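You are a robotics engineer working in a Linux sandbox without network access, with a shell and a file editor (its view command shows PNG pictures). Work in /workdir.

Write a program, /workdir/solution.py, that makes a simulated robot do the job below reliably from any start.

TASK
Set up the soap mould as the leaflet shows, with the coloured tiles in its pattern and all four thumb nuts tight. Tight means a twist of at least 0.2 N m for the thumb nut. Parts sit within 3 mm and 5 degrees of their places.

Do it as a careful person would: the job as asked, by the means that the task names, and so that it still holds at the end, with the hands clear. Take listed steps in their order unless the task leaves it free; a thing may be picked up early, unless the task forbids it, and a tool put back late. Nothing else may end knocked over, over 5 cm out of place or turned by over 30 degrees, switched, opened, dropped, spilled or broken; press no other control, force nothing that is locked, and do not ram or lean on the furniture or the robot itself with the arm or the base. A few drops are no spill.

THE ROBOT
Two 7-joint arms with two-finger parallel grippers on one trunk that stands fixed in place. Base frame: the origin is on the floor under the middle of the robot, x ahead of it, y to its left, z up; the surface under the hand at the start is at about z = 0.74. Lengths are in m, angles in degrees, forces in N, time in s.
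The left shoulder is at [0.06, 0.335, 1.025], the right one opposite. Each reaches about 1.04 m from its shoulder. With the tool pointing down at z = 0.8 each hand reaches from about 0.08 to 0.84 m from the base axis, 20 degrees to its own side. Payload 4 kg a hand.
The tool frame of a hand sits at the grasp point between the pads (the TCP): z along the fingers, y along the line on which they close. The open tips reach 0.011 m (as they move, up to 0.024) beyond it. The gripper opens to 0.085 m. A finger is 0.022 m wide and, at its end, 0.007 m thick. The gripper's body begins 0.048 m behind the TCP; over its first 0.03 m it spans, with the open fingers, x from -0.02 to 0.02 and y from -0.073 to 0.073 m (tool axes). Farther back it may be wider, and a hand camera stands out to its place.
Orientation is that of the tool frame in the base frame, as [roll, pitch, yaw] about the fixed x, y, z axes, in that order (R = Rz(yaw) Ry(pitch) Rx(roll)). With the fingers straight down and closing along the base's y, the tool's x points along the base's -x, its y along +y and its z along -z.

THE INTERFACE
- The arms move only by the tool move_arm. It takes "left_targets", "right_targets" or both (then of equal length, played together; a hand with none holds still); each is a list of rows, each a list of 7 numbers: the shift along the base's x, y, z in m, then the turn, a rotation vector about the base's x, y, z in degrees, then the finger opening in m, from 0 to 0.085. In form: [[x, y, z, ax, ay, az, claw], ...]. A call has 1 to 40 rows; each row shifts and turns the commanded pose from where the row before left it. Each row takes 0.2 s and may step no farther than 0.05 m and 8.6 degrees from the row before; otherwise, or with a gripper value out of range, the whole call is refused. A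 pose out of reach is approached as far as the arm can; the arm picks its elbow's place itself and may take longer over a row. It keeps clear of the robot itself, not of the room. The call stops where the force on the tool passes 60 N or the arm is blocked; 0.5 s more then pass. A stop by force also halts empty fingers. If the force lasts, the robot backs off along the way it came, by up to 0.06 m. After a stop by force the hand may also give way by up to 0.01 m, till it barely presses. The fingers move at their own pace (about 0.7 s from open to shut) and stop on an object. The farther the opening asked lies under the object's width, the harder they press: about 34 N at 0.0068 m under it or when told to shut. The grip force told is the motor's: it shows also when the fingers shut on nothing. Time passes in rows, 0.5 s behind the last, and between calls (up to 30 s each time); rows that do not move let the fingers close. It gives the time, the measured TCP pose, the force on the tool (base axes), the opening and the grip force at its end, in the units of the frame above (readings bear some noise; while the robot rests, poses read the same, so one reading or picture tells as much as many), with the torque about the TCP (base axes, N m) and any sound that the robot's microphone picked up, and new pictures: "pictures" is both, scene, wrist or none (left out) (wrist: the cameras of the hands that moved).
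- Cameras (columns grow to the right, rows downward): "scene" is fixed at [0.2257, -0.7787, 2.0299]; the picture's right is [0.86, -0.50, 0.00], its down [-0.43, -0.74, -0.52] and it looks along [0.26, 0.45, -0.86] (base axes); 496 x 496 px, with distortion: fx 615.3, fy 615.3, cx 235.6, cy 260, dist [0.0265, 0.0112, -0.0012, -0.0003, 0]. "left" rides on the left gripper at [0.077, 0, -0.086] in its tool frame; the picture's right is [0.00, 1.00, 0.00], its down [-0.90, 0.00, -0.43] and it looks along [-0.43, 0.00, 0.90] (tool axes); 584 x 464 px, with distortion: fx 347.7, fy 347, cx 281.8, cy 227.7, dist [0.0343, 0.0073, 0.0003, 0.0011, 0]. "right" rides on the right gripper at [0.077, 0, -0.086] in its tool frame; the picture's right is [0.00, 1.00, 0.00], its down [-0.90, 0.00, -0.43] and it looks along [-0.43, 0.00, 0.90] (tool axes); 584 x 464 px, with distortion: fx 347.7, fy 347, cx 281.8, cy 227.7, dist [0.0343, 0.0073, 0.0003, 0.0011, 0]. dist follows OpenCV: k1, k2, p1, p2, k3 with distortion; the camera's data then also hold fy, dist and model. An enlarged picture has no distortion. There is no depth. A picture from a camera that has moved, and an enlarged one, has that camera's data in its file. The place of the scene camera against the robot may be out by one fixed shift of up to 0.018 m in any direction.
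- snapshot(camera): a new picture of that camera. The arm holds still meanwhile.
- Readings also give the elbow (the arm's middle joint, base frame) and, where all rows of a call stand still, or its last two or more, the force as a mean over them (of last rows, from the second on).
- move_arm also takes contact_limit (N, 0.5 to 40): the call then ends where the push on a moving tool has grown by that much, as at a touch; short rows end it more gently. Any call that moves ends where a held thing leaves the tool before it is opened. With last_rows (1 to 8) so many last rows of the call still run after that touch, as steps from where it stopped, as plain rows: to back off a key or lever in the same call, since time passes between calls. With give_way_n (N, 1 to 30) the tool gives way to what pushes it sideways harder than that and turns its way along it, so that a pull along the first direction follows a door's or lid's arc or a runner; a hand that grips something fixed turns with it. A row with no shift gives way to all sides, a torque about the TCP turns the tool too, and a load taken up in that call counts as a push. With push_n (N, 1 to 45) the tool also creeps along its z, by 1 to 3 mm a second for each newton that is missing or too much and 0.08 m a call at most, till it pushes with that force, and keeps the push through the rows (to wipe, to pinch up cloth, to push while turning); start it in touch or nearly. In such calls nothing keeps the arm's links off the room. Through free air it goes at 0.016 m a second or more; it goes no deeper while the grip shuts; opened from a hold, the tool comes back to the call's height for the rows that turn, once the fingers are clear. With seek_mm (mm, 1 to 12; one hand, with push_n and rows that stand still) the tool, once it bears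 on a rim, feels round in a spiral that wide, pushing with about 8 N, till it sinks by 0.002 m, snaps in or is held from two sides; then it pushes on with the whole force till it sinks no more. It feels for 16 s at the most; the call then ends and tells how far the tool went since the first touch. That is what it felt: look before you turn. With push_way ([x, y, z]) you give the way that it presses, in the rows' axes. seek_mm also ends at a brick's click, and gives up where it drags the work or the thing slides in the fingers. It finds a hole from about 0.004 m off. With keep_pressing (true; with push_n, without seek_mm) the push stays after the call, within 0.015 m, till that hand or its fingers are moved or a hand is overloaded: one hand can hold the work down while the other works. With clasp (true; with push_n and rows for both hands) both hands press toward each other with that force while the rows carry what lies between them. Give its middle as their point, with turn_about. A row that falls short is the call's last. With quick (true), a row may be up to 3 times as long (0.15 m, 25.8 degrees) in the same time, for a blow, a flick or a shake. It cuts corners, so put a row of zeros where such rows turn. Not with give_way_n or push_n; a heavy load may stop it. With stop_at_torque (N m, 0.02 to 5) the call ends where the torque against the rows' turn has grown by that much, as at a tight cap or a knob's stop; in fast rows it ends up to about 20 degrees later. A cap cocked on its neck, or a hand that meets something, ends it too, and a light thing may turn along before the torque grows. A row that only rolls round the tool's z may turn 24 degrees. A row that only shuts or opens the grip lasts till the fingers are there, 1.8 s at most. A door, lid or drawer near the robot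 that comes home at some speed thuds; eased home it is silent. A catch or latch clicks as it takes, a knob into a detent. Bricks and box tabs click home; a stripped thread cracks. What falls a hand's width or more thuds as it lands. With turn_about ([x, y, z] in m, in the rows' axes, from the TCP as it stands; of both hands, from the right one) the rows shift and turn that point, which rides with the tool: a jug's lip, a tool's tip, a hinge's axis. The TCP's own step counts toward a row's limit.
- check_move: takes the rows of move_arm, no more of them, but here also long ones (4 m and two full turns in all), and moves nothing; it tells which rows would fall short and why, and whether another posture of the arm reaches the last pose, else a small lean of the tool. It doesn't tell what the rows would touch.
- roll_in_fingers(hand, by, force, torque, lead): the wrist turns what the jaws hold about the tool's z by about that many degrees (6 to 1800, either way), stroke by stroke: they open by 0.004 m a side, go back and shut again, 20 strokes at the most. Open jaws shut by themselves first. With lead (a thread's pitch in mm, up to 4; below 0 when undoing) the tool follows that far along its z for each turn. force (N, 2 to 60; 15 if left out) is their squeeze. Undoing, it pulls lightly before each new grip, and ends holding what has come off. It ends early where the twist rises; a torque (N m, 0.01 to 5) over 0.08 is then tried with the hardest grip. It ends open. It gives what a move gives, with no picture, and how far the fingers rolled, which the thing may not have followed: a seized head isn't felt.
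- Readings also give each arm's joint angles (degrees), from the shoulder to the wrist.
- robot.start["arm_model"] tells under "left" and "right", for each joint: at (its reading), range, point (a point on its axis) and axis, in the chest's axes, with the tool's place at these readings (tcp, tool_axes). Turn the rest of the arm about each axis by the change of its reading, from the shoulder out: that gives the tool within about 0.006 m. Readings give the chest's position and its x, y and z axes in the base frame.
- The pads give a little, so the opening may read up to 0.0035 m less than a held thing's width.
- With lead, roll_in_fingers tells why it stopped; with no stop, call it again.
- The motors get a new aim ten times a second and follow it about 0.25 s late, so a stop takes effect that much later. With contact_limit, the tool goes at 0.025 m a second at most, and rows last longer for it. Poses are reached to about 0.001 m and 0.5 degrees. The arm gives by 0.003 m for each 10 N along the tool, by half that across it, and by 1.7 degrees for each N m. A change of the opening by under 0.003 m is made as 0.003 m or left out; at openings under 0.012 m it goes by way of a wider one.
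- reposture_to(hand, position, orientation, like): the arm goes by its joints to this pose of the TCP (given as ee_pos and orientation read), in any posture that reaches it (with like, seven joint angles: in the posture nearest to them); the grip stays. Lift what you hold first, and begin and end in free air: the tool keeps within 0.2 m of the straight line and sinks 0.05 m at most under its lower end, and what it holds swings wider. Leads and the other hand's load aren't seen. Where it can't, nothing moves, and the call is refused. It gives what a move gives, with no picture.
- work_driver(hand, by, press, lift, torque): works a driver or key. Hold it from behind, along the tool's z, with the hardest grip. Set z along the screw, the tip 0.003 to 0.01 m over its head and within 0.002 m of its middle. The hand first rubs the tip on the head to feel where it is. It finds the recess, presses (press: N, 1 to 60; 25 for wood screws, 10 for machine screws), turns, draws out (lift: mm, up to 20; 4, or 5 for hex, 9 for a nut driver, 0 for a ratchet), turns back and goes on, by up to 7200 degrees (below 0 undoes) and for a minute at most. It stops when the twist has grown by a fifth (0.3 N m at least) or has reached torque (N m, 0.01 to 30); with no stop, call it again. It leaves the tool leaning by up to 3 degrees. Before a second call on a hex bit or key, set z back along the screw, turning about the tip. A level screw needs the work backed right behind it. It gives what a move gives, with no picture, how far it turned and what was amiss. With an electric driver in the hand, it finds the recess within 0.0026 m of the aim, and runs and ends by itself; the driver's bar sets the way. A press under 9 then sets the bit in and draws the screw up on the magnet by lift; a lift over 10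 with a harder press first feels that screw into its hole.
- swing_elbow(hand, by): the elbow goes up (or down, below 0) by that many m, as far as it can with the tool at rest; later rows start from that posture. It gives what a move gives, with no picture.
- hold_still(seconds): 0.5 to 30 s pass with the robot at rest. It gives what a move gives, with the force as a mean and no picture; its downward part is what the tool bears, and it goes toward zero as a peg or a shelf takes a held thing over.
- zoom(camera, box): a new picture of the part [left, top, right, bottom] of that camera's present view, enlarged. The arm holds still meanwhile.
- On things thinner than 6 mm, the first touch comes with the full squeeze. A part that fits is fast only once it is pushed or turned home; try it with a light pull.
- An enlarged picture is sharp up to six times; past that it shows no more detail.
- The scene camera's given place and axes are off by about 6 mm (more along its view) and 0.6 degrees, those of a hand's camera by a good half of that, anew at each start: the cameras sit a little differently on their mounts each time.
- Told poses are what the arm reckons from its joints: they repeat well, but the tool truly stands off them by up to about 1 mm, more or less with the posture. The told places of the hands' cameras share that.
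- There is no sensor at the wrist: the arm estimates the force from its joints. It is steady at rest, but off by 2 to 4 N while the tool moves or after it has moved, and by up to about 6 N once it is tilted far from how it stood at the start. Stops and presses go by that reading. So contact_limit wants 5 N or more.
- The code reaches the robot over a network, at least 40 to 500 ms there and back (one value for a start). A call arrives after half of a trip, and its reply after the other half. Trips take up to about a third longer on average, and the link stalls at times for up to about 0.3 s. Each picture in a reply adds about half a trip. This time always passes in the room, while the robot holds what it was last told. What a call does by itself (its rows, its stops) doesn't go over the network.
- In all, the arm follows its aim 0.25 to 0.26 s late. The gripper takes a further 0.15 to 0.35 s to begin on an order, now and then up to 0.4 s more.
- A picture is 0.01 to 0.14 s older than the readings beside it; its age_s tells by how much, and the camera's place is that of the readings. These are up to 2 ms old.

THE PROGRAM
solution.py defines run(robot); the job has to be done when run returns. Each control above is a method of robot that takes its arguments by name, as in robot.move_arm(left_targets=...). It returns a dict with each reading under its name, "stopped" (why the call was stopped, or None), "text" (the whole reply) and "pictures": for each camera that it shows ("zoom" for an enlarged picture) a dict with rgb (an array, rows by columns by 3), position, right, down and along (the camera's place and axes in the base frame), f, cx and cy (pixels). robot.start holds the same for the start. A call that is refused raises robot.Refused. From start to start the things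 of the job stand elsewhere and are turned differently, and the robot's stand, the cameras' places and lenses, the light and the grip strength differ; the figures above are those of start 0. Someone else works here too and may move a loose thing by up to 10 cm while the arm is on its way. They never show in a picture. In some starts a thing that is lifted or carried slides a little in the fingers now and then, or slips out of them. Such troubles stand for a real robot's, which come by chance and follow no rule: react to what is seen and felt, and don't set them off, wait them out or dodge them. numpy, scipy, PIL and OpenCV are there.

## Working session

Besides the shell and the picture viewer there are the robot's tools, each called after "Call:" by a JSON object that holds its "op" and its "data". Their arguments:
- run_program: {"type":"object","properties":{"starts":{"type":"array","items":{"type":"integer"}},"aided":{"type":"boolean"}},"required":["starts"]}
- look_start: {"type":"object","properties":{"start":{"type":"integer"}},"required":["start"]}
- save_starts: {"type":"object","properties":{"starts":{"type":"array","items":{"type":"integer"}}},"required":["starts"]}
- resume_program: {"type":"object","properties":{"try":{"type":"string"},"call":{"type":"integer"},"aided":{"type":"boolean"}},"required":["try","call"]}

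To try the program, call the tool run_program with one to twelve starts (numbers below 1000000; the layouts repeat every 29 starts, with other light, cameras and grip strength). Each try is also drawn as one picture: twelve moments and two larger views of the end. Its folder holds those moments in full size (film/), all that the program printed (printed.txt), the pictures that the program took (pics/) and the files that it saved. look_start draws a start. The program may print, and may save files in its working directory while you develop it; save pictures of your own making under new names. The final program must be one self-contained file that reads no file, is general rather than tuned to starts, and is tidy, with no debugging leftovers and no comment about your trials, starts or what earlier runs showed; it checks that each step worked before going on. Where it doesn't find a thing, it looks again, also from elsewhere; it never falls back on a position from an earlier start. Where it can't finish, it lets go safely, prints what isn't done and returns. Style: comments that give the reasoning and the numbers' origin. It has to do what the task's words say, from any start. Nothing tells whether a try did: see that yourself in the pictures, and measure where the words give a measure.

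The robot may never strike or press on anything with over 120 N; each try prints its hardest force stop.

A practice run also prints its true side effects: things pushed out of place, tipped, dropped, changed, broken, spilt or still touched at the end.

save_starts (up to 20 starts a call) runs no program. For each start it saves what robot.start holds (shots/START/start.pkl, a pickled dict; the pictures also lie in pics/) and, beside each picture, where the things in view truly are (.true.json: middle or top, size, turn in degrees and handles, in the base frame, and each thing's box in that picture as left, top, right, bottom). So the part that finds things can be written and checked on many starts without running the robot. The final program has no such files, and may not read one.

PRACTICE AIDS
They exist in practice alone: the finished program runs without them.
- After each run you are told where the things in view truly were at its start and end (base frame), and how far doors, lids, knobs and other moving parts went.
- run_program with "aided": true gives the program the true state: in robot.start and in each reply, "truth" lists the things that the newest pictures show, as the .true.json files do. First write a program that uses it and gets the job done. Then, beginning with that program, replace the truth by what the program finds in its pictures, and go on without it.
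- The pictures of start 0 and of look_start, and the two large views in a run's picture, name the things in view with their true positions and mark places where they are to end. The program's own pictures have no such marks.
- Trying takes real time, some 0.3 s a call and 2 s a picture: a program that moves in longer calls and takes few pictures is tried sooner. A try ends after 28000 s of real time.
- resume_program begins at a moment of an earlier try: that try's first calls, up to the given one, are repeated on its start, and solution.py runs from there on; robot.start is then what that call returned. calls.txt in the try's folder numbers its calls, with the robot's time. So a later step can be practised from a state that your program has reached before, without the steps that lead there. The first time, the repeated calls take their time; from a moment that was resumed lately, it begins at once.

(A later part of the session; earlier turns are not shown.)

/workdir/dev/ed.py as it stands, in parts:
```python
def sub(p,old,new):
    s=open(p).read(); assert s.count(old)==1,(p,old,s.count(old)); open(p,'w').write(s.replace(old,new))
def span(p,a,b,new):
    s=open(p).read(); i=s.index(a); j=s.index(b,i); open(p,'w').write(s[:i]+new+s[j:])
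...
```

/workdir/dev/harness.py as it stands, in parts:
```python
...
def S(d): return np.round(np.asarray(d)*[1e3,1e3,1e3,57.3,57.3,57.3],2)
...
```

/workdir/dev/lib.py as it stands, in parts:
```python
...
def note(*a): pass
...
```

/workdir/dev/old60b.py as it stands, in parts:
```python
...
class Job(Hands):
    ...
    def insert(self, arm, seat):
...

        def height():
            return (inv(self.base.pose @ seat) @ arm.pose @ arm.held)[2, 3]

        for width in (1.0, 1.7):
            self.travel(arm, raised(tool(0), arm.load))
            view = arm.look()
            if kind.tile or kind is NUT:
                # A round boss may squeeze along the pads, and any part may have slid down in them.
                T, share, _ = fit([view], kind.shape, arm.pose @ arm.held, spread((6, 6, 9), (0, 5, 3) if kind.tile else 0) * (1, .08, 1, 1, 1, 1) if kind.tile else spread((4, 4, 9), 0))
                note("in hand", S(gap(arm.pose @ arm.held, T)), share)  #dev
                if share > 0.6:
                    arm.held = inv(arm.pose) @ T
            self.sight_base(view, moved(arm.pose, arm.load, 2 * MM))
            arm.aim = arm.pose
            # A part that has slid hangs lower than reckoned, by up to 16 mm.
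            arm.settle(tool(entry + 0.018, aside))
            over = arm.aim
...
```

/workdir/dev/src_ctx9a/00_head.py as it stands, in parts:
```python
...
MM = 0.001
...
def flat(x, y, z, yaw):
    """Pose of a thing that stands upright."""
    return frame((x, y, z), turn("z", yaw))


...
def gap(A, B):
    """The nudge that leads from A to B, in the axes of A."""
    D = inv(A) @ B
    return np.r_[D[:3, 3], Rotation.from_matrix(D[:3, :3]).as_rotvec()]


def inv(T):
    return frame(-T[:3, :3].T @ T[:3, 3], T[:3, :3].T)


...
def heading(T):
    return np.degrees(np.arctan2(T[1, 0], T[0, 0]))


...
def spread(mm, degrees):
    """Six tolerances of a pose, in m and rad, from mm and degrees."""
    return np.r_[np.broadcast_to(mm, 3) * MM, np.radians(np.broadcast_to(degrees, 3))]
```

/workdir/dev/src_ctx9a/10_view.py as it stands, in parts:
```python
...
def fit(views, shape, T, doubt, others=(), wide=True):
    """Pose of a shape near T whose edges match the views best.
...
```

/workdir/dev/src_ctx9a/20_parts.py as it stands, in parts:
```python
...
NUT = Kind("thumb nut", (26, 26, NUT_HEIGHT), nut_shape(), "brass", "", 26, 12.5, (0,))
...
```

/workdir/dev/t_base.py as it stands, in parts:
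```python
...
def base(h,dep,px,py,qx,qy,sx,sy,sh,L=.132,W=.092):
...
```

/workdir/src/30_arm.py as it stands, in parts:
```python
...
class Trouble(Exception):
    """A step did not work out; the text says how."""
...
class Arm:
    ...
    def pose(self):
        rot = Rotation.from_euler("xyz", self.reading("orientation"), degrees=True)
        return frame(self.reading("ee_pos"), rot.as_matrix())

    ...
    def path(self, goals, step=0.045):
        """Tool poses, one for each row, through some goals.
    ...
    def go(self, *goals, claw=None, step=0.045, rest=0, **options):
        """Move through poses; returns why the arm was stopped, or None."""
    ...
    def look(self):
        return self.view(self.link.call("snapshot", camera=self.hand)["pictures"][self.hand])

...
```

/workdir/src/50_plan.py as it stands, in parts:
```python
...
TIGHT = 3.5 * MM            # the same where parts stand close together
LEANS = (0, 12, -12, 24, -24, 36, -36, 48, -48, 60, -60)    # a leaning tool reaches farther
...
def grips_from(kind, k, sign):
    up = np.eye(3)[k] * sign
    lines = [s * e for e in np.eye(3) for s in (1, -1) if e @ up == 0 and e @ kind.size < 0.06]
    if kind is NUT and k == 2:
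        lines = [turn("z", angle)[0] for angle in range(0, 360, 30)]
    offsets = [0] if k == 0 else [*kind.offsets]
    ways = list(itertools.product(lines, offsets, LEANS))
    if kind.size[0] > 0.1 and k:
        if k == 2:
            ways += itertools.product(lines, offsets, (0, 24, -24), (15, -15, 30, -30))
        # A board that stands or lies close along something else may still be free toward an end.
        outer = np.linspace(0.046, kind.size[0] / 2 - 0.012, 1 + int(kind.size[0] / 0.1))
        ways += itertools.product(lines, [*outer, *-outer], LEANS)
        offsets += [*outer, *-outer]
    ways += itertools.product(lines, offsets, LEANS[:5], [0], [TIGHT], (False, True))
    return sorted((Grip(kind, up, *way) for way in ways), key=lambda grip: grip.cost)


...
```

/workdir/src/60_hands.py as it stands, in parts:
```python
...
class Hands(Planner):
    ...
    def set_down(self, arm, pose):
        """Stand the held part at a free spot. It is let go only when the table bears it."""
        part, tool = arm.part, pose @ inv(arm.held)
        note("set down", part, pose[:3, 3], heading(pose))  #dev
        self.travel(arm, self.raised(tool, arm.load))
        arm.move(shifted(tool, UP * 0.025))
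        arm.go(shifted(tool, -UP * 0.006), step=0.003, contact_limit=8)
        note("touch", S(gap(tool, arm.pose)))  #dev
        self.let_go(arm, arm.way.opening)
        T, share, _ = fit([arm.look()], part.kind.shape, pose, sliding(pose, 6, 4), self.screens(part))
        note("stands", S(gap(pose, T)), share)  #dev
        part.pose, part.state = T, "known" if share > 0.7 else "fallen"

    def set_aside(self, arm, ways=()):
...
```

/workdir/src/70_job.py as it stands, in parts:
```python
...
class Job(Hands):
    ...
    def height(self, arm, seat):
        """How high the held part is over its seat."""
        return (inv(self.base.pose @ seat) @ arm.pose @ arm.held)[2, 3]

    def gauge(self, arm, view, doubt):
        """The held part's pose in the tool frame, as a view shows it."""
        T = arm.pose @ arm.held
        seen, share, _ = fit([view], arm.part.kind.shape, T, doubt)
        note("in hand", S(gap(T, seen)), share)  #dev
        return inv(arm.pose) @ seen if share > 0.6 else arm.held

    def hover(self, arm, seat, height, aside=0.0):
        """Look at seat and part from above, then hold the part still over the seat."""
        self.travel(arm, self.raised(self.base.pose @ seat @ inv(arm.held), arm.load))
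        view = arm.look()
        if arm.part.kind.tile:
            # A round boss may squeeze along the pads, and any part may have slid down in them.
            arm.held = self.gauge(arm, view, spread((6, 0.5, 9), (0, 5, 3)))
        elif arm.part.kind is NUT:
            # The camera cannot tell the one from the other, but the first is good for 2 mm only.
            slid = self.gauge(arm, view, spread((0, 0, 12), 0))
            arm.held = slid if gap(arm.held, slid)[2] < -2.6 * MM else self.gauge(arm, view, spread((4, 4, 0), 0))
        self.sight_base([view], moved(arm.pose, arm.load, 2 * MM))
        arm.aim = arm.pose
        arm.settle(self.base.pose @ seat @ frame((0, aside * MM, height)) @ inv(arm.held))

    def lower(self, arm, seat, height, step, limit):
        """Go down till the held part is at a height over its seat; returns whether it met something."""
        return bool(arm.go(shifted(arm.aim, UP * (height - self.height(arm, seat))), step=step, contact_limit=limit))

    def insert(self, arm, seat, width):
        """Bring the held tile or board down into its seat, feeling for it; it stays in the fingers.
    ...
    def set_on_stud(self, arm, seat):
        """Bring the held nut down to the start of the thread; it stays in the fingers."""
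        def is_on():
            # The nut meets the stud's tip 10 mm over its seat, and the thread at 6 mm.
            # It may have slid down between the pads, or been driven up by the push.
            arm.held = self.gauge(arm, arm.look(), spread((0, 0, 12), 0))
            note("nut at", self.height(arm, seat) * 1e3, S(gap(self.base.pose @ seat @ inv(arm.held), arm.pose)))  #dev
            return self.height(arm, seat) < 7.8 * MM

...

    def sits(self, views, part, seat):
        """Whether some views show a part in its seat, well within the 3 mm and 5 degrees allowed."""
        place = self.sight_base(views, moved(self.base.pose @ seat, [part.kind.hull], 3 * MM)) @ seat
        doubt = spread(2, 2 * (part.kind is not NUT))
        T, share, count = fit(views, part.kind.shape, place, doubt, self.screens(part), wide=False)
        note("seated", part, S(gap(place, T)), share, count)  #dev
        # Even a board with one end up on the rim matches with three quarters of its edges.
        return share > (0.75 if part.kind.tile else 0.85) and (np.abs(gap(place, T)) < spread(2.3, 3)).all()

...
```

```bash
cd /workdir && cat src/40_scene.py; cat dev/t_nut2.py; cat dev/mk dev/harness.py dev/main8.py dev/st.py
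```

```text
# ------------------------------------------------------------------- scene

# The part of the table that the arms can work on, in cells of 1 cm.
CELLS = np.stack([*np.meshgrid(np.arange(0.2, 1.0, 0.01), np.arange(-0.8, 0.8, 0.01), indexing="ij"),
                  np.full((80, 160), TABLE)], -1)


def table_tone(views):
    """The table's tone in a camera: the commonest one in the middle of the work area."""
    spots = CELLS[28:64, 20:140].reshape(-1, 3)
    tones = np.concatenate([sample(v.own_tone, v.pixels(spots[v.sees(spots)])) for v in views])
    tone = np.median(tones, 0)
    for _ in range(3):
        apart = np.abs(tones - tone)[:, :2].max(1)
        tone = np.median(tones[apart <= max(0.05, apart.min())], 0)
    return tone


def sliding(T, mm, degrees):
    """The doubt of a pose that may have slid and turned on the table."""
    upright = np.arange(3) == np.abs(T[2, :3]).argmax()
    return spread(mm * ~upright, degrees * upright)


def levelled(kind, T):
    """A pose set level on the table or the rack if it nearly lies so, and whether it does not."""
    k = np.abs(T[2, :3]).argmax()
    spin = np.cross(T[:3, k] * np.sign(T[2, k]), UP)
    centre, half = kind.hull
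    middle = (T @ centre)[:3, 3]
    for floor in (TABLE, TABLE + RACK.size[2]):
        if norm(spin) < np.radians(2.5) and abs(middle[2] - half[k] - floor) < 3 * MM:
            rot = Rotation.from_rotvec(spin).as_matrix() @ T[:3, :3]
            return frame((*middle[:2], floor + half[k]), rot) @ inv(centre), False
    return T, True


class Scene:
    """What is known of the things on the table, and how they are found in views."""

    def __init__(self):
        self.parts, self.slots, self.base, self.rack, self.card = [], [], None, None, []
        self.ground = np.zeros(CELLS.shape[:2])       # distance to the table's rim or a strange thing

    def things(self, *but):
        """All that lies in a known place."""
        parts = [p for p in self.parts if p.state in ("seen", "known")]
        return [p for p in (self.base, self.rack, *parts) if p is not None and p not in but]

    def loose(self, *but):
        return [p for p in self.things(self.base, self.rack, *but) if p.seat is None]

    def vacant(self, kind):
        return [slot for slot in self.slots if slot.kind is kind and slot.part is None]

    def obstacles(self, point, *but, within=0.36):
        near = [p for p in self.things(*but) if norm(p.middle - point) < within]
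        return grown(self.card, 8 * MM) + [b for p in near for b in p.bulk]

    def screens(self, *but):
        """The boxes that may hide an edge."""
        return [b for p in self.things(*but) for b in grown(p.solids, -0.15 * MM)]

    def mould(self):
        return BASE.shape.joined([(p.kind.shape, p.seat) for p in self.parts if p.seat is not None])

    def set_base(self, T):
        self.base.pose = T
        for p in self.parts:
            if p.seat is not None:
                p.pose = T @ p.seat

    def map_ground(self, views):
        spots = CELLS.reshape(-1, 3)
        known = np.zeros(len(spots), bool)
        for p in self.things():
            known |= (np.abs(put(inv(p.pose @ p.kind.hull[0]), spots)) < p.kind.hull[1] + 0.025).all(1)
        bare = np.zeros(len(spots), bool)
        for view in views:
            bare |= view.sees(spots) & (sample(tinted(view.tone, None), view.pixels(spots)) < 0)
        bare, known = bare.reshape(CELLS.shape[:2]), known.reshape(CELLS.shape[:2])
        # The table's front rim runs across the robot: its rows are the ones that are mostly bare.
        table = ndimage.binary_closing(bare | known, iterations=2)
        table[:np.argmax((bare | known)[:, 30:130].mean(1) > 0.7)] = False
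        labels, _ = ndimage.label(table)
        table = ndimage.binary_fill_holes(labels == np.bincount(labels[table]).argmax())
        self.ground = ndimage.distance_transform_edt(table) * 0.01

    def inland(self, points):
        """How far points lie inside the free part of the table."""
        at = (np.asarray(points)[..., :2] - CELLS[0, 0, :2]) / 0.01
        return ndimage.map_coordinates(self.ground, np.moveaxis(at, -1, 0), order=1)

    def masks(self, kind, views, *but):
        """Each view with where it shows the kind's colour; 0 where a known thing is in the way."""
        known = self.things(*but)
        alike = {"brass": ("brass", "yellow", "wood")}.get(kind.tint, (kind.tint,))
        tiles = [p for p in known if p.kind.tile and p.seat is not None]
        tall = [b for p in known if p.kind not in (BASE, RACK) and p not in tiles for b in p.bulk]
        same = [b for p in known if p.kind.tint in alike and p.kind is not BASE for b in p.bulk]
        masks = []
        for view in views:
            mask = tinted(view.tone, kind.tint)
            if kind.tint in ("wood", "brass") and self.rack is not None:
                # The rack's hue lies close to that of shaded wood, which then counts for less.
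                mask[view.covered(self.rack.solids) & (view.tone[..., 2] < -0.2) & (mask > 0)] *= 0.3
            blind = view.covered(tall) & (mask < 0) | view.covered(grown(same, 2 * MM) + grown(self.card, 6 * MM))
            if self.base in known and BASE.tint in alike:
                on_it = [b for p in self.parts if p.seat is not None for b in grown(p.bulk, -1.5 * MM)]
                blind |= view.covered(grown(self.base.bulk, 2 * MM)) & ~view.covered(on_it)
            if self.ground.any():
                # The floor beside the table is as pale as a divider.
                pixels = np.stack(np.meshgrid(*(np.arange(0, n, 4) for n in view.size)), -1)
                off = np.uint8(self.inland(view.on_level(pixels, TABLE)) < 0.012)
                blind |= cv2.resize(off, view.size, interpolation=cv2.INTER_NEAREST).astype(bool) & (mask > 0)
            mask[blind] = 0
            masks.append((view, mask))
        return masks

    def sharpen(self, kind, views, T, *but, doubt=(4, 4), count=2):
        """Fit a thing, each way round, to the edges in the views nearest to it; returns pose and share.

        What lies level on the table or the rack is held so; all else is free to tilt.
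        doubt: in mm and degrees."""
        middle = put(T, kind.hull[0][:3, 3])
        views = sorted((v for v in views if v.sees(middle[None], margin=5)[0]),
                       key=lambda v: norm(v.eye - middle))[:count] or views
        fits = []
        # No board comes to stand on its head.
        for flip in [kind.flips[0], *(flip for flip in kind.flips[1:] if (T @ flip)[2, 2] > -0.8)]:
            start, free = levelled(kind, T @ flip)
            for play in (doubt, (3, 3))[:1 + free]:
                doubts = spread(*play) if free else sliding(start, *play)
                pose, share, edges = fit(views, kind.shape, start, doubts, self.screens(*but))
                start, free = levelled(kind, pose)
            # A way round that shows few edges must not win just because these few all match.
            fits.append((edges * (share - 0.5), start, share))
        note("    flips", kind.name, [round(f[2], 2) for f in fits])  #dev
        return max(fits, key=lambda f: f[0])[1:]

    def crowding(self, kind, T, *but):
        """How deep a thing at T would cut into the others; no two take up the same room."""
        return -clearance(moved(T, kind.shape.boxes), [b for p in self.things(self.rack, *but) for b in p.solids])

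    def find(self, kind, views):
        """The pose of a thing of a kind that lies as it was laid out and is not known yet, or None."""
        def allowed(points):
            return ((points > CELLS[0, 0]) & (points < CELLS[-1, -1]))[:, :2].all(1)

        # The ways to lie (roll, lift, tilt): boards may rest on the rack or on its rim.
        rests = {END: [(0, 0.008, 7), (90, 0.018, 12)], SHORT: [(0, 0.008, 0)], LONG: [(0, 0.008, 0)]}
        masks = self.masks(kind, views)
        found = [(good - lift, T) for roll, lift, tilt in rests.get(kind, [(0, 0, 0)])
                 for T, good in propose(masks, kind.outline, turn("x", roll), allowed, lift, tilt)]
        found = sorted((f for f in found if self.crowding(kind, f[1]) < 5 * MM), key=lambda f: -f[0])
        fits = [(good, *self.sharpen(kind, views, T)) for good, T in found[:3] if good > max(0.4, found[0][0] - 0.12)]
        good, T, share = max(fits, key=lambda f: f[0] + f[2], default=(0, None, 0))
        note("  found", kind.name, good, share, T is None or T[:3, 3])  #dev
        return T if good + share > 1.3 else None

    def locate(self, part, views, within):
        """The pose of a part that may lie anyhow, within some distance of where it was; or None."""
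        def allowed(points):
            return (self.inland(points) > 0) & (np.hypot(*(points - part.middle)[:, :2].T) < within)

        def rated(T):
            T, share = self.sharpen(kind, views, T, part, doubt=(6, 10), count=4)
            total, most = kind.outline.match(masks, T[None, :3, :3], T[None, :3, 3], 2 * MM)
            match = total[0] / max(most[0] + 6, 28) + share + snugness(views, kind.shape, T, self.screens(part))
            sunk = max(self.crowding(kind, T, part), TABLE - put(T, kind.shape.points)[:, 2].min())
            # A fit that is free to tilt always matches a little better than a level one.
            return match - 0.1 * levelled(kind, T)[1] - np.clip(sunk / MM / 10 - 0.2, 0, 0.4), T

        if not views:
            return None
        kind, masks = part.kind, self.masks(part.kind, views, part)
        # It rests on the table, or tilted on something that is as high as the studs at most.
        rests = [(turn("y", 90), 0, 0), *((turn("x", roll), 0, 0) for roll in kind.rolls),
                 *((turn("x", roll), STUD_TOP * MM, 45) for roll in kind.rolls if roll % 90 == 0)]
        found = [f for rest, lift, tilt in rests for f in sorted(
            propose(masks, kind.outline, rest, allowed, lift, tilt), key=lambda f: -f[1])[:2]]
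        least = max([0.35, *(good - 0.25 for _, good in found)])
        starts = [part.pose, *(T for T, good in found if good > least)]
        starts += [T for slot in self.vacant(kind) if allowed((T := self.base.pose @ slot.seats[0])[None, :3, 3])[0]]
        fits = sorted(map(rated, starts), key=lambda f: -f[0])
        score, T = max([fits[0], *(rated(T) for _, T in fits[:2])], key=lambda f: f[0])
        note("  located", kind.name, score, T[:3, 3], T[2, :3], len(starts))  #dev
        self.score = score  #dev
        if kind is NUT and abs(T[2, 2]) < 0.95:
            T = T @ kind.spun("z", np.degrees(np.arctan2(-T[2, 0], T[2, 1])))      # its x axis lies level
        # Each of the three measures gives 0.7 to 1 for the part itself.
        return T if score > 1.9 else None

    def review(self, views):
        """Check what some views show of the things that a falling part may have pushed."""
        for part in (self.base, self.rack, *self.loose()):
            shape = self.mould() if part is self.base else part.kind.shape
            others = self.screens(part, *(p for p in self.parts if part is self.base and p.seat is not None))
            seen = [v for v in views if v.sees(part.middle[None], margin=20)[0]]
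            T, share, count = fit(seen, shape, part.pose, sliding(part.pose, 2, 1), others, wide=False)
            if count < 40 or share > 0.8:
                continue
            for play in ((20, 8), (4, 2)):
                T, better, _ = fit(seen, shape, T, sliding(T, *play), others)
            note("review", part, share, better, S(gap(part.pose, T)))  #dev
            if better > max(0.75, share + 0.1):
                self.set_base(T) if part is self.base else setattr(part, "pose", T)
            elif share < 0.6 and part in self.parts:
                part.state = "moved"

    def take_stock(self, views):
        """Look for all that is still missing in the views; returns the kinds that are left."""
        if self.base is None:
            T = self.find(BASE, views)
            self.base = None if T is None else Part(BASE, T)
        if self.rack is None and (T := self.find(RACK, views)) is not None:
            # The rack's plate looks the same both ways round; the dividers in its slots do not.
            ways = [[(kind, *self.sharpen(kind, views, R @ slot, doubt=(3, 4))) for kind, slot in SLOTS]
                    for R in (T, T @ RACK.spun("z", 180))]
            k = np.argmax([sum(share for *_, share in way) for way in ways])
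            note("  rack", [[round(w[2], 2) for w in way] for way in ways])  #dev
            self.rack = Part(RACK, T @ RACK.spun("z", 180 * k))
            self.parts += [Part(kind, pose) for kind, pose, share in ways[k] if share > 0.65]
        for kind in self.missing():
            if kind in self.missing() and (T := self.find(kind, views)) is not None:
                self.parts.append(Part(kind, T))
        return self.missing() + [BASE] * (self.base is None) + [RACK] * (self.rack is None)

    def missing(self):
        left = list(KIT)
        for part in self.parts:
            if part.kind in left:
                left.remove(part.kind)
        return left
from t_nut import *
out=[]
for r,n,l in cases('0[23][0246]_*'):
    try: job=state(r,n)
    except Exception: continue
    if r<'024': continue
    v=pic(r,n,job); g=[g for g in grips(NUT) if g.lean==0 and g.proper][0]
    T=v.tool@inv(g.tool); pivot=inv(g.tool)@frame((0,0,.01))
    res=[]
    for tilt in (0,20,-20,40,-40):
        P=v.tool@frame(pivot[:3,3]); T0=P@frame(rot=turn('y',tilt))@inv(P)@T
        # own axes: y along the closing line
        k=np.degrees(np.arctan2(*(T0[:3,:3].T@v.tool[:3,1])[[0,1]]*(-1,1))); T0=T0@frame(rot=turn('z',k))
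        for d in (spread((6,.5,8),(0,8,0)),spread((3,.5,3),(0,4,0))):
            T0,share,count=fit([v],NUT.shape,T0,d)
        a=np.degrees(np.arcsin(T0[:3,2]@v.tool[:3,0]))
        res.append((round(share,2),count,round(a)))
    out.append((r,n,res))
for o in out:
    best=max(o[2],key=lambda x:x[1]*(x[0]-.5))
    if abs(best[2])>4 or o[2][0][0]<.95: print(o)
print(len(out),np.percentile([o[2][0][2] for o in out],[0,5,50,95,100]))
#!/bin/sh
cd /workdir; cat src/[0-8]*.py "$@" dev/harness.py > solution.py; python -m py_compile solution.py && rm -rf __pycache__


# ---- dev harness
import pickle as _pickle, time as _time
class _Spy:
    def __init__(s,robot):
        s._r=robot; s.start=robot.start; s.Refused=robot.Refused; s.n=0; s.f=open('calls.log','w'); s.last=dict(robot.start); s.tag=''
        _pickle.dump(dict(robot.start),open('start.pkl','wb'))
    def __getattr__(s,name):
        def f(**k):
            r=getattr(s._r,name)(**k); s.n+=1; s.last.update(r)
            h='left' if ('left_targets' in k or k.get('hand')=='left' or k.get('camera')=='left') else 'right'
            o={a:(b if not a.endswith('targets') else len(b)) for a,b in k.items()}
            L=s.last
            s.f.write(f"{s.n} t={L['time_s']} {name} {o} -> {L[h+'_ee_pos']} {L[h+'_orientation']} F{L[h+'_contact_force']} T{L[h+'_ft_torque']} w{L[h+'_grip_width']} g{L[h+'_grip_force']} q7={L[h+'_joint angles'][6]} {r.get('stopped') or ''}")
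            ex={a:b for a,b in r.items() if a not in s.start and a not in('truth',) and 'allow a turn' not in a}
            s.f.write(f" {ex if ex else ''}\n"); s.f.flush()
            for c,p in r.get('pictures',{}).items():
                p=dict(p); p['hand']=h; p['r']={a:b for a,b in L.items() if a not in('pictures','text','arm_model')}
                p['png']=cv2.imencode('.png',p.pop('rgb'))[1]
                _pickle.dump(p,open(f'p{s.n:04d}.pkl','wb'))
            return r
        return f
def S(d): return np.round(np.asarray(d)*[1e3,1e3,1e3,57.3,57.3,57.3],2)
_run=run
_spy=None
def note(*a):
    _spy.f.write('   # '+' '.join(str(np.round(x,2 if np.abs(x).max()>1.2 or np.size(x)==3 else 4).tolist() if isinstance(x,(np.ndarray,np.floating,float)) else x) for x in a)+'\n'); _spy.f.flush()
def run(robot):
    global _spy
    _spy=_Spy(robot); t=_time.time()
    try: _run(_spy)
    finally: note('real time',_time.time()-t)
class _P(_pickle.Pickler):
    def persistent_id(s,o):
        if isinstance(o,Kind): return ('k',o.name)
        if isinstance(o,Link): return ('l',)
        if isinstance(o,type) and globals().get(o.__name__) is o and o.__name__ in ('Scene','Planner','Arm','Part','View','Grip','Shape','Job','Slot','Hands','Dropper'): return ('c',o.__name__)
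def checkpoint(b):
    with open(f'state{_spy.n:04d}.pkl','wb') as f: _P(f).dump(b)
    note('checkpoint',_spy.n)
def restore(robot,path):
    link=Link(robot)
    class U(_pickle.Unpickler):
        def persistent_load(s,p):
            if p[0]=='l': return link
            if p[0]=='c': return globals()[p[1]]
            return [k for k in (BASE,RACK,SIDE,END,SHORT,LONG,NUT,*TILES.values()) if k.name==p[1]][0]
    return U(open(path,'rb')).load()


class Dropper(Job):
    def hover(self, arm, seat, height, aside=0.0):
        if arm.part.kind is NUT and self.plan:
            x, y = self.plan.pop(0)
            part = arm.part
            goal = self.base.pose @ frame((x * MM, y * MM, 0.095), seat[:3, :3]) @ inv(arm.held)
            if arm.reaches(goal):
                self.travel(arm, goal)
                arm.part = None
                arm.grip(0.04)
                part.pose, part.state = arm.pose @ arm.held, "fallen"
                note("===== DROP", part, x, y)
                for slot in self.slots:
                    slot.steps = slot.troubles = 1
                raise Gone("dropped")
        super().hover(arm, seat, height, aside)

    def tighten(self, slot):
        slot.done = True

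    def inspect(self, part):
        views = super().inspect(part)
        note("===== LIES", part, part.state, put(inv(self.base.pose), part.middle) * 1e3, part.pose[2, :3])
        return views


def run(robot):
    job = restore(robot, "/workdir/runs/026_start102/state0463.pkl")
    job.__class__ = Dropper
    for arm in job.arms:
        arm.aim, arm.claw, arm.part = arm.pose, min(arm.opening, WIDE_OPEN), None
    for slot in job.slots:
        slot.steps = slot.troubles = 0
    job.plan = [(-69, 31), (30, -50), (42, 3), (100, 62), (-100, -60)]
    try:
        job.assemble()
    except Trouble as trouble:
        print(f"Given up: {trouble}.")
    finally:
        job.finish()
import lib
from lib import *
class _Rb:
    def __init__(s,d): s.start=pickle.load(open(d+'/start.pkl','rb'))
def rdir(r): return glob.glob(f'/workdir/runs/{r.replace("_","_start")}*')[0]
def state(r,n):
    d=rdir(r); f=max(f for f in glob.glob(d+'/state*.pkl') if int(f[-8:-4])<=n); link=Link(_Rb(d))
    class U(pickle.Unpickler):
        def persistent_load(s,p):
            if p[0]=='l': return link
            if p[0]=='c': return getattr(lib,p[1].replace('Dropper','Job'))
            return [k for k in (BASE,RACK,SIDE,END,SHORT,LONG,NUT,*TILES.values()) if k.name==p[1]][0]
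    return U(open(f,'rb')).load()
def pic(r,n,job):
    f=f'{rdir(r)}/p{n:04d}.pkl'; h=pickle.load(open(f,'rb'))['hand']; a=job.arms[h=='right']
    v=load(f,a.mount); v.table=a.table; return v
def save(ims,cols=2,names=None,scale=1): mont(ims,'/workdir/dev/v/a.png',cols,names or ['']*len(ims),scale)
```

```bash
cd /workdir/dev && cat ev lg; ls ../runs/030_start133/state*; cat ../runs/030_start133/printed.txt; grep -n "nut at" ../runs/030_start133/calls.log; cat t_nut.py
```

```text
#!/bin/sh
# ev run_start from [to]: events
awk -v a=$2 -v b=${3:-99999} '/^[0-9]/{n=$1} n>=a&&n<=b&&/=====|TROUBLE|found|inspect|sight|# grip|bottom|seated|stands|set down|offered|base\?/{$1="";print n,$0}' /workdir/runs/$(echo $1 | sed s/_/_start/)/calls.log | cut -c1-${4:-130}
#!/bin/sh
# lg run_start from to
awk -v a=$2 -v b=$3 '/^[0-9]/{n=$1} n>=a&&n<=b' /workdir/runs/$(echo $1 | sed s/_/_start/)/calls.log | grep -v '# settle' | sed -e "s/ {'left_mean.*//; s/ {'taken.*//; s/ {'stopped.*//; s/_targets//; s/move_arm //; s/ T\[[^]]*\]//; s/; the commanded.*//; s/'//g; s/ q7=[-0-9.]*//" | cut -c1-${4:-170}
../runs/030_start133/state0016.pkl
../runs/030_start133/state0033.pkl
../runs/030_start133/state0049.pkl
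../runs/030_start133/state0067.pkl
../runs/030_start133/state0086.pkl
../runs/030_start133/state0104.pkl
../runs/030_start133/state0126.pkl
../runs/030_start133/state0150.pkl
../runs/030_start133/state0169.pkl
../runs/030_start133/state0193.pkl
../runs/030_start133/state0214.pkl
../runs/030_start133/state0242.pkl
../runs/030_start133/state0297.pkl
../runs/030_start133/state0317.pkl
../runs/030_start133/state0337.pkl
../runs/030_start133/state0358.pkl
../runs/030_start133/state0379.pkl
../runs/030_start133/state0471.pkl
../runs/030_start133/state0532.pkl
../runs/030_start133/state0606.pkl
thumb nut at (-110, -72) mm on the base: the thumb nut could not be gripped: it is not between the fingers
thumb nut at (110, 72) mm on the base: no hand can bring the thumb nut to where it is needed
thumb nut at (110, 72) mm on the base: no hand can bring the thumb nut to where it is needed
thumb nut at (110, 72) mm on the base: no hand can bring the thumb nut to where it is needed
thumb nut at (110, 72) mm on the base: no hand can bring the thumb nut to where it is needed
thumb nut at (110, 72) mm on the base: no hand can bring the thumb nut to where it is needed
thumb nut at (110, 72) mm on the base: no hand can bring the thumb nut to where it is needed
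thumb nut at (110, 72) mm on the base: no hand can bring the thumb nut to where it is needed
thumb nut at (110, 72) mm on the base: no hand can bring the thumb nut to where it is needed
thumb nut at (110, 72) mm on the base: no hand can bring the thumb nut to where it is needed
thumb nut at (110, 72) mm on the base: no hand can bring the thumb nut to where it is needed
Given up: the thumb nut at (110, 72) mm on the base could not be fitted.
Not done: thumb nut at (110, 72) mm on the base
721:   # nut at -0.2835 [-0.47, -0.18, 0.28, 0.2, -0.4, -0.07]
800:   # nut at 5.09 [-0.17, 0.33, -5.09, 0.0, -0.1, 0.19]
888:   # nut at 6.29 [0.14, -0.37, -6.29, 0.1, 0.2, 0.0]
1005:   # nut at 5.95 [0.03, -0.99, -5.95, 0.1, 0.1, -0.24]
from st import *
import re
def cases(pat):
    for d in sorted(glob.glob('/workdir/runs/'+pat)):
        r=os.path.basename(d).replace('start',''); L=open(d+'/calls.log').read().split('\n'); n=0; nut=False; first=False
        for i,l in enumerate(L):
            if l[:1].isdigit(): n=int(l.split()[0])
            if '===== pick' in l: nut='thumb' in l; first=True
            if nut and first and '# in hand' in l:
                first=False; yield r,n,l
if __name__=='__main__':
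    ims=[];names=[]
    for r,n,l in cases('0[23][0-46]_*'):
        z=eval(re.search(r'(\[.*\])',l).group(1))[2]
        if abs(z)>2.6 or (r=='030_133' and n<440):
            try: job=state(r,n)
            except Exception: continue
            v=pic(r,n,job); print(r,n,l.strip(),v.opening)
            ims.append(cv2.resize(v.rgb[210:360,200:360].astype(np.uint8),None,fx=2,fy=2)); names.append(f'{r}:{n} {z}')
    save(ims[-16:],4,names[-16:])
```

```bash
cd /workdir/dev && ./lg 030_133 379 440 150; grep -h "nut at" ../runs/0{24,25,26,30}_*/calls.log | awk '{printf "%.1f ", $4}'
```

```text
379 t=758.4 snapshot {camera: left} -> [0.5473, 0.0496, 0.9109] [-149.9, 0.6, -119.8] F[-0.8, -1.7, -0.8] w0.0853 g0.0 
   # base [-0.06, -0.63, -0.18, 0.0, 0.0, -0.13] 0.888 2142
   # seated long divider [0.44, -0.57, 0.33, -0.76, 0.06, -0.07] 0.9876 242
   # checkpoint 379
   # ===== pick thumb nut right 0 True 0.026
380 t=763.7 {left: 18} -> [0.4498, 0.6001, 0.9997] [-180.0, 0.1, -60.0] F[-0.3, 0.0, -2.1] w0.0853 g0.1 
381 t=766.5 {right: 11} -> [0.4799, -0.3195, 0.8581] [-179.9, 0.0, -5.9] F[-0.1, -1.0, 0.2] w0.0396 g0.0 
382 t=766.5 snapshot {camera: right} -> [0.4799, -0.3195, 0.8581] [-179.9, 0.0, -5.9] F[-0.1, -1.0, 0.2] w0.0396 g0.0 
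   # sight [-0.51, 0.45, 0.0, 0.0, 0.0, 0.0] [0.96]
383 t=768.3 {right: 4} -> [0.4809, -0.3204, 0.802] [-179.9, -0.1, -5.9] F[0.0, -2.2, 0.7] w0.0396 g0.0 
384 t=770.4 {right: 1, contact_limit: 10} -> [0.48, -0.3196, 0.7662] [-179.9, 0.0, -5.9] F[0.9, 0.7, -0.4] w0.0396 g0.0  
385 t=771.8 {right: 1} -> [0.4802, -0.3197, 0.7664] [-179.9, 0.0, -5.9] F[0.9, 0.8, 0.0] w0.026 g41.9 
   # grip 0.026 [-0.16, 0.24, 0.01, 0.1, 0.0, 0.06]
386 t=773.0 {right: 3} -> [0.4802, -0.3192, 0.7864] [-179.9, -0.1, -5.9] F[1.4, 1.2, -1.3] w0.026 g41.3  
387 t=776.6 {right: 14} -> [0.6918, -0.089, 0.8615] [179.8, 0.1, 27.7] F[0.1, -0.1, 0.3] w0.0252 g42.2 
388 t=776.6 snapshot {camera: right} -> [0.6918, -0.089, 0.8615] [179.8, 0.1, 27.7] F[0.1, -0.1, 0.3] w0.0252 g42.2 
   # in hand [0.0, -0.0, -11.64, 0.0, 0.0, 0.0] 0.8955
   # base [-2.06, 0.31, -0.09, 0.0, 0.0, -0.09] 0.9542 589
389 t=778.1 {right: 2} -> [0.6908, -0.0918, 0.8568] [179.8, 0.1, 27.7] F[-0.1, 0.6, -0.2] w0.0252 g41.9  
390 t=779.2 {right: 2} -> [0.6916, -0.0904, 0.8568] [-179.9, -0.3, 27.7] F[-0.1, 0.5, -1.3] w0.0252 g41.6  
391 t=780.3 {right: 2} -> [0.6914, -0.0903, 0.8566] [-179.9, -0.3, 27.7] F[-0.1, 0.6, -1.3] w0.0252 g41.7  
392 t=781.4 {right: 2} -> [0.6901, -0.0911, 0.8562] [-179.8, 0.4, 27.7] F[0.6, -0.9, 0.2] w0.0252 g41.6  
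393 t=784.8 {right: 14, contact_limit: 7} -> [0.6905, -0.0912, 0.8352] [-179.8, 0.4, 27.7] F[0.5, -0.9, 0.2] w0.0252 g41.9  
394 t=784.8 snapshot {camera: right} -> [0.6905, -0.0912, 0.8352] [-179.8, 0.4, 27.7] F[0.5, -0.9, 0.2] w0.0252 g41.9 
   # in hand [0.0, 0.0, -2.75, 0.0, 0.0, 0.0] 0.8529
   # nut at -0.2835 [-0.47, -0.18, 0.28, 0.2, -0.4, -0.07]
395 t=786.4 {right: 1} -> [0.6906, -0.0911, 0.8356] [-179.8, 0.4, 27.7] F[0.4, -0.7, 0.7] w0.036 g0.0 
396 t=787.7 {right: 3} -> [0.6903, -0.091, 0.8962] [-179.8, 0.0, 27.7] F[1.4, -1.0, 0.0] w0.036 g0.0  
   # ===== tighten right
397 t=789.1 {right: 3} -> [0.6907, -0.0909, 0.8576] [179.9, 0.3, 27.7] F[-1.6, 0.2, -2.2] w0.04 g0.0 
398 t=789.1 snapshot {camera: right} -> [0.6907, -0.0909, 0.8576] [179.9, 0.3, 27.7] F[-1.6, 0.2, -2.2] w0.04 g0.0 
   # base [0.34, 1.09, -0.96, 0.0, 0.0, -0.2] 0.9745 510
399 t=790.9 {right: 3} -> [0.6906, -0.0918, 0.8566] [-179.8, -0.2, 27.2] F[-0.2, 0.6, -0.1] w0.04 g0.1 
400 t=793.0 {right: 1, contact_limit: 10} -> [0.6893, -0.0904, 0.8205] [-179.8, -0.1, 27.2] F[-0.9, 1.6, 1.0] w0.04 g0.0  
401 t=794.6 {right: 1} -> [0.6898, -0.0913, 0.8208] [-179.9, -0.1, 27.1] F[0.7, -0.7, 1.1] w0.0056 g40.3 
   # grip 0.0056 [-0.07, 0.4, 0.31, 0.1, 0.1, 0.33]
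402 t=796.1 {right: 1} -> [0.689, -0.0908, 0.821] [-179.9, -0.1, 27.1] F[0.9, 1.4, -0.4] w0.04 g0.0 
403 t=797.2 {right: 2} -> [0.6891, -0.0903, 0.8813] [-179.9, -0.1, 27.1] F[-1.3, 0.4, -1.7] w0.04 g0.0  
   # TROUBLE the thumb nut could not be gripped: it is not between the fingers
404 t=801.9 {right: 20} -> [0.577, -0.0878, 0.9913] [168.2, 9.4, 149.3] F[1.0, 0.9, -0.3] w0.0853 g0.1 
405 t=803.2 swing_elbow {hand: right, by: 0.3} -> [0.5769, -0.0878, 0.9913] [168.2, 9.4, 149.3] F[-0.4, 2.3, -0.8] w0.0853 g0.2  {right hand out of re
   # elbow [11.5, 29.7, -22.8, 81.6, 16.1, 56.5, 112.9] [26.27, 27.91, 0.0, 81.88, 1.57, 55.22, 123.28]
406 t=803.2 snapshot {camera: right} -> [0.5769, -0.0878, 0.9913] [168.2, 9.4, 149.3] F[-0.4, 2.3, -0.8] w0.0853 g0.2 
407 t=807.8 {right: 18} -> [0.6721, -0.088, 1.015] [177.7, -14.9, 30.2] F[-2.5, 0.8, 0.5] w0.0853 g0.2 
408 t=807.8 snapshot {camera: right} -> [0.6721, -0.088, 1.015] [177.7, -14.9, 30.2] F[-2.5, 0.8, 0.5] w0.0853 g0.2 
409 t=812.2 {right: 17} -> [0.6249, -0.1728, 0.9961] [-166.0, 5.7, -89.3] F[-0.5, 2.8, 1.4] w0.0853 g0.1 
410 t=813.5 swing_elbow {hand: right, by: 0.3} -> [0.625, -0.1729, 0.9962] [-166.0, 5.7, -89.3] F[0.3, 3.0, 0.7] w0.0853 g0.0  {right hand out of reac
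   # elbow [28.1, 30.2, 22.9, 79.0, -17.1, 58.8, -92.4] [15.0, 29.65, 0.0, 78.04, -2.29, 57.36, -104.02]
411 t=813.5 snapshot {camera: right} -> [0.625, -0.1729, 0.9962] [-166.0, 5.7, -89.3] F[0.3, 3.0, 0.7] w0.0853 g0.0 
   #     flips thumb nut [0.85]
   #     flips thumb nut [0.98]
   #     flips thumb nut [1.0]
   #     flips thumb nut [1.0]
   #     flips thumb nut [1.0]
   #     flips thumb nut [0.99]
   #     flips thumb nut [1.0]
   #     flips thumb nut [0.85]
   #     flips thumb nut [0.81]
   #     flips thumb nut [0.76]
   #     flips thumb nut [0.7]
   #     flips thumb nut [1.0]
   #     flips thumb nut [1.0]
   #   located thumb nut 2.69 [0.73, -0.08, 0.75] [-0.0, 0.0, -1.0] 11
412 t=818.6 {right: 6} -> [0.6919, -0.1073, 0.8979] [-165.9, 5.0, -89.3] F[0.3, 1.8, -0.9] w0.0853 g0.1 
413 t=818.6 snapshot {camera: right} -> [0.6919, -0.1073, 0.8979] [-165.9, 5.0, -89.3] F[0.3, 1.8, -0.9] w0.0853 g0.1 
414 t=823.2 {right: 18} -> [0.7032, -0.086, 0.9024] [177.5, -14.8, 30.2] F[-1.7, 1.9, 0.9] w0.0853 g0.1 
415 t=823.2 snapshot {camera: right} -> [0.7032, -0.086, 0.9024] [177.5, -14.8, 30.2] F[-1.7, 1.9, 0.9] w0.0853 g0.1 
416 t=827.9 {right: 18} -> [0.6791, -0.0862, 0.8978] [168.3, 9.5, 149.0] F[-0.3, 1.3, -0.5] w0.0853 g0.0 
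417 t=829.4 swing_elbow {hand: right, by: 0.3} -> [0.6789, -0.086, 0.8978] [168.3, 9.4, 149.0] F[-0.5, 0.6, -1.3] w0.0853 g0.1  {right hand out of rea
   # elbow [12.5, 46.6, -18.6, 68.1, 17.9, 52.8, 117.1] [22.08, 45.18, 0.0, 68.18, 0.44, 51.68, 127.65]
418 t=829.4 snapshot {camera: right} -> [0.6789, -0.086, 0.8978] [168.3, 9.4, 149.0] F[-0.5, 0.6, -1.3] w0.0853 g0.1 
   #     flips thumb nut [1.0]
   #     flips thumb nut [0.94]
   #     flips thumb nut [0.96]
   #     flips thumb nut [0.99]
   #     flips thumb nut [0.96]
   #     flips thumb nut [0.66]
   #     flips thumb nut [0.98]
   #     flips thumb nut [1.0]
   #     flips thumb nut [0.76]
   #     flips thumb nut [1.0]
   #     flips thumb nut [0.99]
   #   located thumb nut 2.78 [0.73, -0.08, 0.75] [-0.0, 0.0, -1.0] 9
   # inspect thumb nut [0.03, -0.09, 0.0, -0.0, 0.0, 0.0]
   # ===== pick thumb nut right 0 True 0.026
419 t=837.6 {right: 25} -> [0.5296, -0.3597, 0.8592] [179.9, -0.2, -18.5] F[1.0, 0.3, 0.3] w0.04 g0.0 
420 t=837.6 snapshot {camera: right} -> [0.5296, -0.3597, 0.8592] [179.9, -0.2, -18.5] F[1.0, 0.3, 0.3] w0.04 g0.0 
   # sight [-0.3, -0.09, 0.0, 0.0, 0.0, 0.0] [0.96]
421 t=839.3 {right: 4} -> [0.5294, -0.3584, 0.8007] [180.0, 0.1, -18.4] F[1.5, -1.0, 0.4] w0.04 g0.1 
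422 t=841.4 {right: 1, contact_limit: 10} -> [0.5294, -0.359, 0.7665] [180.0, 0.2, -18.4] F[0.8, -0.7, 0.9] w0.04 g0.1  
423 t=842.8 {right: 1} -> [0.5291, -0.3592, 0.7664] [180.0, 0.1, -18.4] F[0.5, -0.7, 1.1] w0.0256 g41.8 
   # grip 0.0256 [-0.05, 0.31, 0.01, -0.0, -0.1, -0.03]
424 t=844.1 {right: 3} -> [0.5292, -0.3591, 0.7871] [180.0, 0.1, -18.4] F[0.3, 0.1, -2.3] w0.0256 g41.7  
425 t=847.6 {right: 14} -> [0.6896, -0.0906, 0.8605] [180.0, 0.0, 27.4] F[0.7, 1.2, 0.5] w0.0252 g41.6 
426 t=847.6 snapshot {camera: right} -> [0.6896, -0.0906, 0.8605] [180.0, 0.0, 27.4] F[0.7, 1.2, 0.5] w0.0252 g41.6 
   # in hand [0.0, 0.0, 0.08, 0.0, 0.0, 0.0] 1.0
   # in hand [-0.08, 0.03, 0.0, 0.0, 0.0, 0.0] 1.0
   # base [0.07, -0.15, -0.95, 0.0, 0.0, 0.06] 0.9804 613
427 t=849.2 {right: 2} -> [0.6899, -0.0908, 0.8458] [180.0, 0.0, 27.3] F[-2.1, 0.2, -0.5] w0.0252 g41.6  
428 t=852.9 {right: 15, contact_limit: 7} -> [0.69, -0.0912, 0.8262] [180.0, 0.1, 27.3] F[0.1, -0.5, 4.1] w0.0252 g41.5  
429 t=852.9 snapshot {camera: right} -> [0.69, -0.0912, 0.8262] [180.0, 0.1, 27.3] F[0.1, -0.5, 4.1] w0.0252 g41.5 
   # in hand [0.0, 0.0, -0.01, 0.0, 0.0, 0.0] 1.0
   # nut at 5.09 [-0.17, 0.33, -5.09, 0.0, -0.1, 0.19]
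430 t=854.4 {right: 1} -> [0.69, -0.091, 0.8245] [180.0, 0.1, 27.3] F[0.3, -0.3, 1.1] w0.036 g0.0 
431 t=855.7 {right: 3} -> [0.69, -0.0909, 0.885] [180.0, 0.1, 27.3] F[-0.2, 0.6, 0.3] w0.036 g0.0  
   # ===== tighten right
432 t=857.1 {right: 3} -> [0.6902, -0.0905, 0.8577] [-180.0, 0.1, 27.8] F[0.2, 0.0, 2.0] w0.04 g0.0 
433 t=857.1 snapshot {camera: right} -> [0.6902, -0.0905, 0.8577] [-180.0, 0.1, 27.8] F[0.2, 0.0, 2.0] w0.04 g0.0 
   # base [0.09, -0.11, -0.83, 0.0, 0.0, -0.09] 0.9769 520
434 t=858.9 {right: 3} -> [0.6898, -0.0917, 0.8573] [-180.0, 0.0, 27.3] F[-0.7, 0.0, 0.4] w0.04 g0.1 
435 t=861.0 {right: 1, contact_limit: 10} -> [0.6898, -0.0907, 0.8198] [-180.0, 0.1, 27.3] F[0.1, -1.3, 0.0] w0.04 g0.1  
436 t=862.3 {right: 1} -> [0.6901, -0.0912, 0.8203] [-180.0, 0.1, 27.3] F[0.6, -2.4, 0.4] w0.0248 g41.2 
   # grip 0.0248 [0.0, 0.46, 0.81, 0.0, -0.1, 0.1]
437 t=863.6 {right: 1} -> [0.6896, -0.0907, 0.8205] [-180.0, 0.1, 27.3] F[0.0, -0.6, 0.1] w0.0396 g0.0 
438 t=864.6 {right: 2} -> [0.6894, -0.0905, 0.8237] [179.9, 0.1, 27.3] F[-0.4, -1.0, -1.3] w0.0396 g0.0  
439 t=928.8 roll_in_fingers {hand: right, by: 900, force: 15, torque: 0.25, lead: 1.0} -> [0.6913, -0.0902, 0.8235] [-179.2, -0.3, -153.2] F[0.2, 1.7,
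   # rolled 900.0 False [1.53, 0.12, -2.39, 0.48, -1.25, -179.41]
440 t=930.3 {right: 2} -> [0.6903, -0.091, 0.8238] [179.9, 0.1, -153.2] F[0.1, 1.5, -0.1] w0.0408 g0.0  
6.0 10.2 6.2 6.1 6.0 6.1 5.9 6.3 6.5 10.3 6.3 5.8 5.7 5.8 10.0 7.3 5.9 5.8 5.8 9.9 6.7 6.1 9.7 5.6 6.3 5.7 5.9 6.2 5.3 9.9 6.0 6.5 6.2 7.0 10.2 5.6 9.8 6.4 5.9 5.9 5.8 6.0 10.1 5.3 5.9 6.5 10.3 6.2 6.4 5.8 6.3 10.3 6.7 6.5 5.5 6.3 5.8 6.1 9.2 6.4 6.5 6.1 5.9 4.1 5.6 6.1 5.3 5.7 -0.3 5.1 6.3 6.0 9.2 6.3 6.4 6.1 6.0 
```

```bash
cd /workdir/dev && cp -r ../src src_ctx10a && cat ed.py && cat > /tmp/e1.py <<'EOF'
import sys; sys.path.insert(0,'/workdir/dev')
from ed import *
sub(J,'''    def hover(self, arm, seat, height, aside=0.0):''','''    def tipped(self, arm, view):
        """Whether the held nut has tipped about the closing line; a level one reads 2 degrees at most."""
        T = arm.pose @ arm.held @ flat(0, 0, 0, heading(inv(arm.held)))
        for doubt in (spread((6, 0.5, 8), (0, 8, 0)), spread((3, 0.5, 3), (0, 4, 0))):
            T = fit([view], NUT.shape, T, doubt)[0]
        note("tipped", np.degrees(np.arcsin(T[:3, 2] @ arm.pose[:3, 0])))  #dev
        return abs(T[:3, 2] @ arm.pose[:3, 0]) > np.sin(np.radians(7))

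    def hover(self, arm, seat, height, aside=0.0):''')
sub(J,'''        elif arm.part.kind is NUT:
            # The camera cannot tell the one from the other, but the first is good for 2 mm only.
''','''        elif arm.part.kind is NUT:
            if self.tipped(arm, view):
                raise Trouble("the nut has tipped in the fingers")
            # From one view a slide down and a shift aside look alike; under 2.6 mm it is taken for a shift.
''')
span(J,'''        def is_on():''','''    def sits(''','''        def height():
            # It may have slid down between the pads, or been driven up by the push.
            arm.held = self.gauge(arm, arm.look(), spread((0, 0, 12), 0))
            note("nut at", self.height(arm, seat) * 1e3, S(gap(self.base.pose @ seat @ inv(arm.held), arm.pose)))  #dev
            return self.height(arm, seat) / MM

        self.hover(arm, seat, 0.024)
        self.lower(arm, seat, 0.003, 0.0015, 7)
        # The nut meets the stud's tip 10 mm over its seat, and the thread at 6 mm.
        if (mm := height()) > 7.8:
            arm.go(rest=1, push_n=8, seek_mm=4)
            mm = height()
        if not 3.5 < mm < 7.8:
            raise Trouble("the nut does not go on")

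''')
sub(H,'''        part.pose, part.state = T, "known" if share > 0.7 else "fallen"
''','''        # From above, a nut looks much the same whichever way up it has come to lie.
        part.pose, part.state = T, "known" if share > 0.7 and part.kind is not NUT else "fallen"
''')
sub(P,'''    ways += itertools.product(lines, offsets, LEANS[:5], [0], [TIGHT], (False, True))''','''    ways += itertools.product(lines, offsets, (6, -6, *LEANS[:5]), [0], [TIGHT], (False, True))''')
EOF
python /tmp/e1.py && sed -n '/def set_on_stud/,/def sits/p' ../src/70_job.py; cat dry2.py | head -60
```

```text
def sub(p,old,new):
    s=open(p).read(); assert s.count(old)==1,(p,old,s.count(old)); open(p,'w').write(s.replace(old,new))
def span(p,a,b,new):
    s=open(p).read(); i=s.index(a); j=s.index(b,i); open(p,'w').write(s[:i]+new+s[j:])
A,J,P,H,SC,PA,V,F,HD=['/workdir/src/'+f+'.py' for f in '30_arm 70_job 50_plan 60_hands 40_scene 20_parts 10_view 15_find 00_head'.split()]
    def set_on_stud(self, arm, seat):
        """Bring the held nut down to the start of the thread; it stays in the fingers."""
        def height():
            # It may have slid down between the pads, or been driven up by the push.
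            arm.held = self.gauge(arm, arm.look(), spread((0, 0, 12), 0))
            note("nut at", self.height(arm, seat) * 1e3, S(gap(self.base.pose @ seat @ inv(arm.held), arm.pose)))  #dev
            return self.height(arm, seat) / MM

        self.hover(arm, seat, 0.024)
        self.lower(arm, seat, 0.003, 0.0015, 7)
        # The nut meets the stud's tip 10 mm over its seat, and the thread at 6 mm.
        if (mm := height()) > 7.8:
            arm.go(rest=1, push_n=8, seek_mm=4)
            mm = height()
        if not 3.5 < mm < 7.8:
            raise Trouble("the nut does not go on")

    def sits(self, views, part, seat):
from dry import *
import drops
E=drops.events()
Slot.tries=0
for i in map(int,sys.argv[1:]):
    job,part,views=drops.setup(E[i])
    for p,(T,s) in zip((job.base,job.rack,*job.parts),pickle.load(open(f'cache/after{i}.pkl','rb'))): p.pose,p.state=T,'known'
    job.__class__=Dry; job.log=[]; job.rows=0; job.misses=[]
    for a in job.arms: a.aim=a.home; a.part=None
    t=time.time(); slot=[s for s in job.slots if not s.done][0]
    try:
        for sl in [s for s in job.slots if not s.done and s.kind is slot.kind]:
            for _ in range(8):
                job.advance(sl)
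                if sl.done: break
            else: job.log.append('LOOP')
    except Trouble as e: job.log.append(f'!!{e}')
    print(i,part,f'{time.time()-t:.0f}s',*job.log,flush=True)
```

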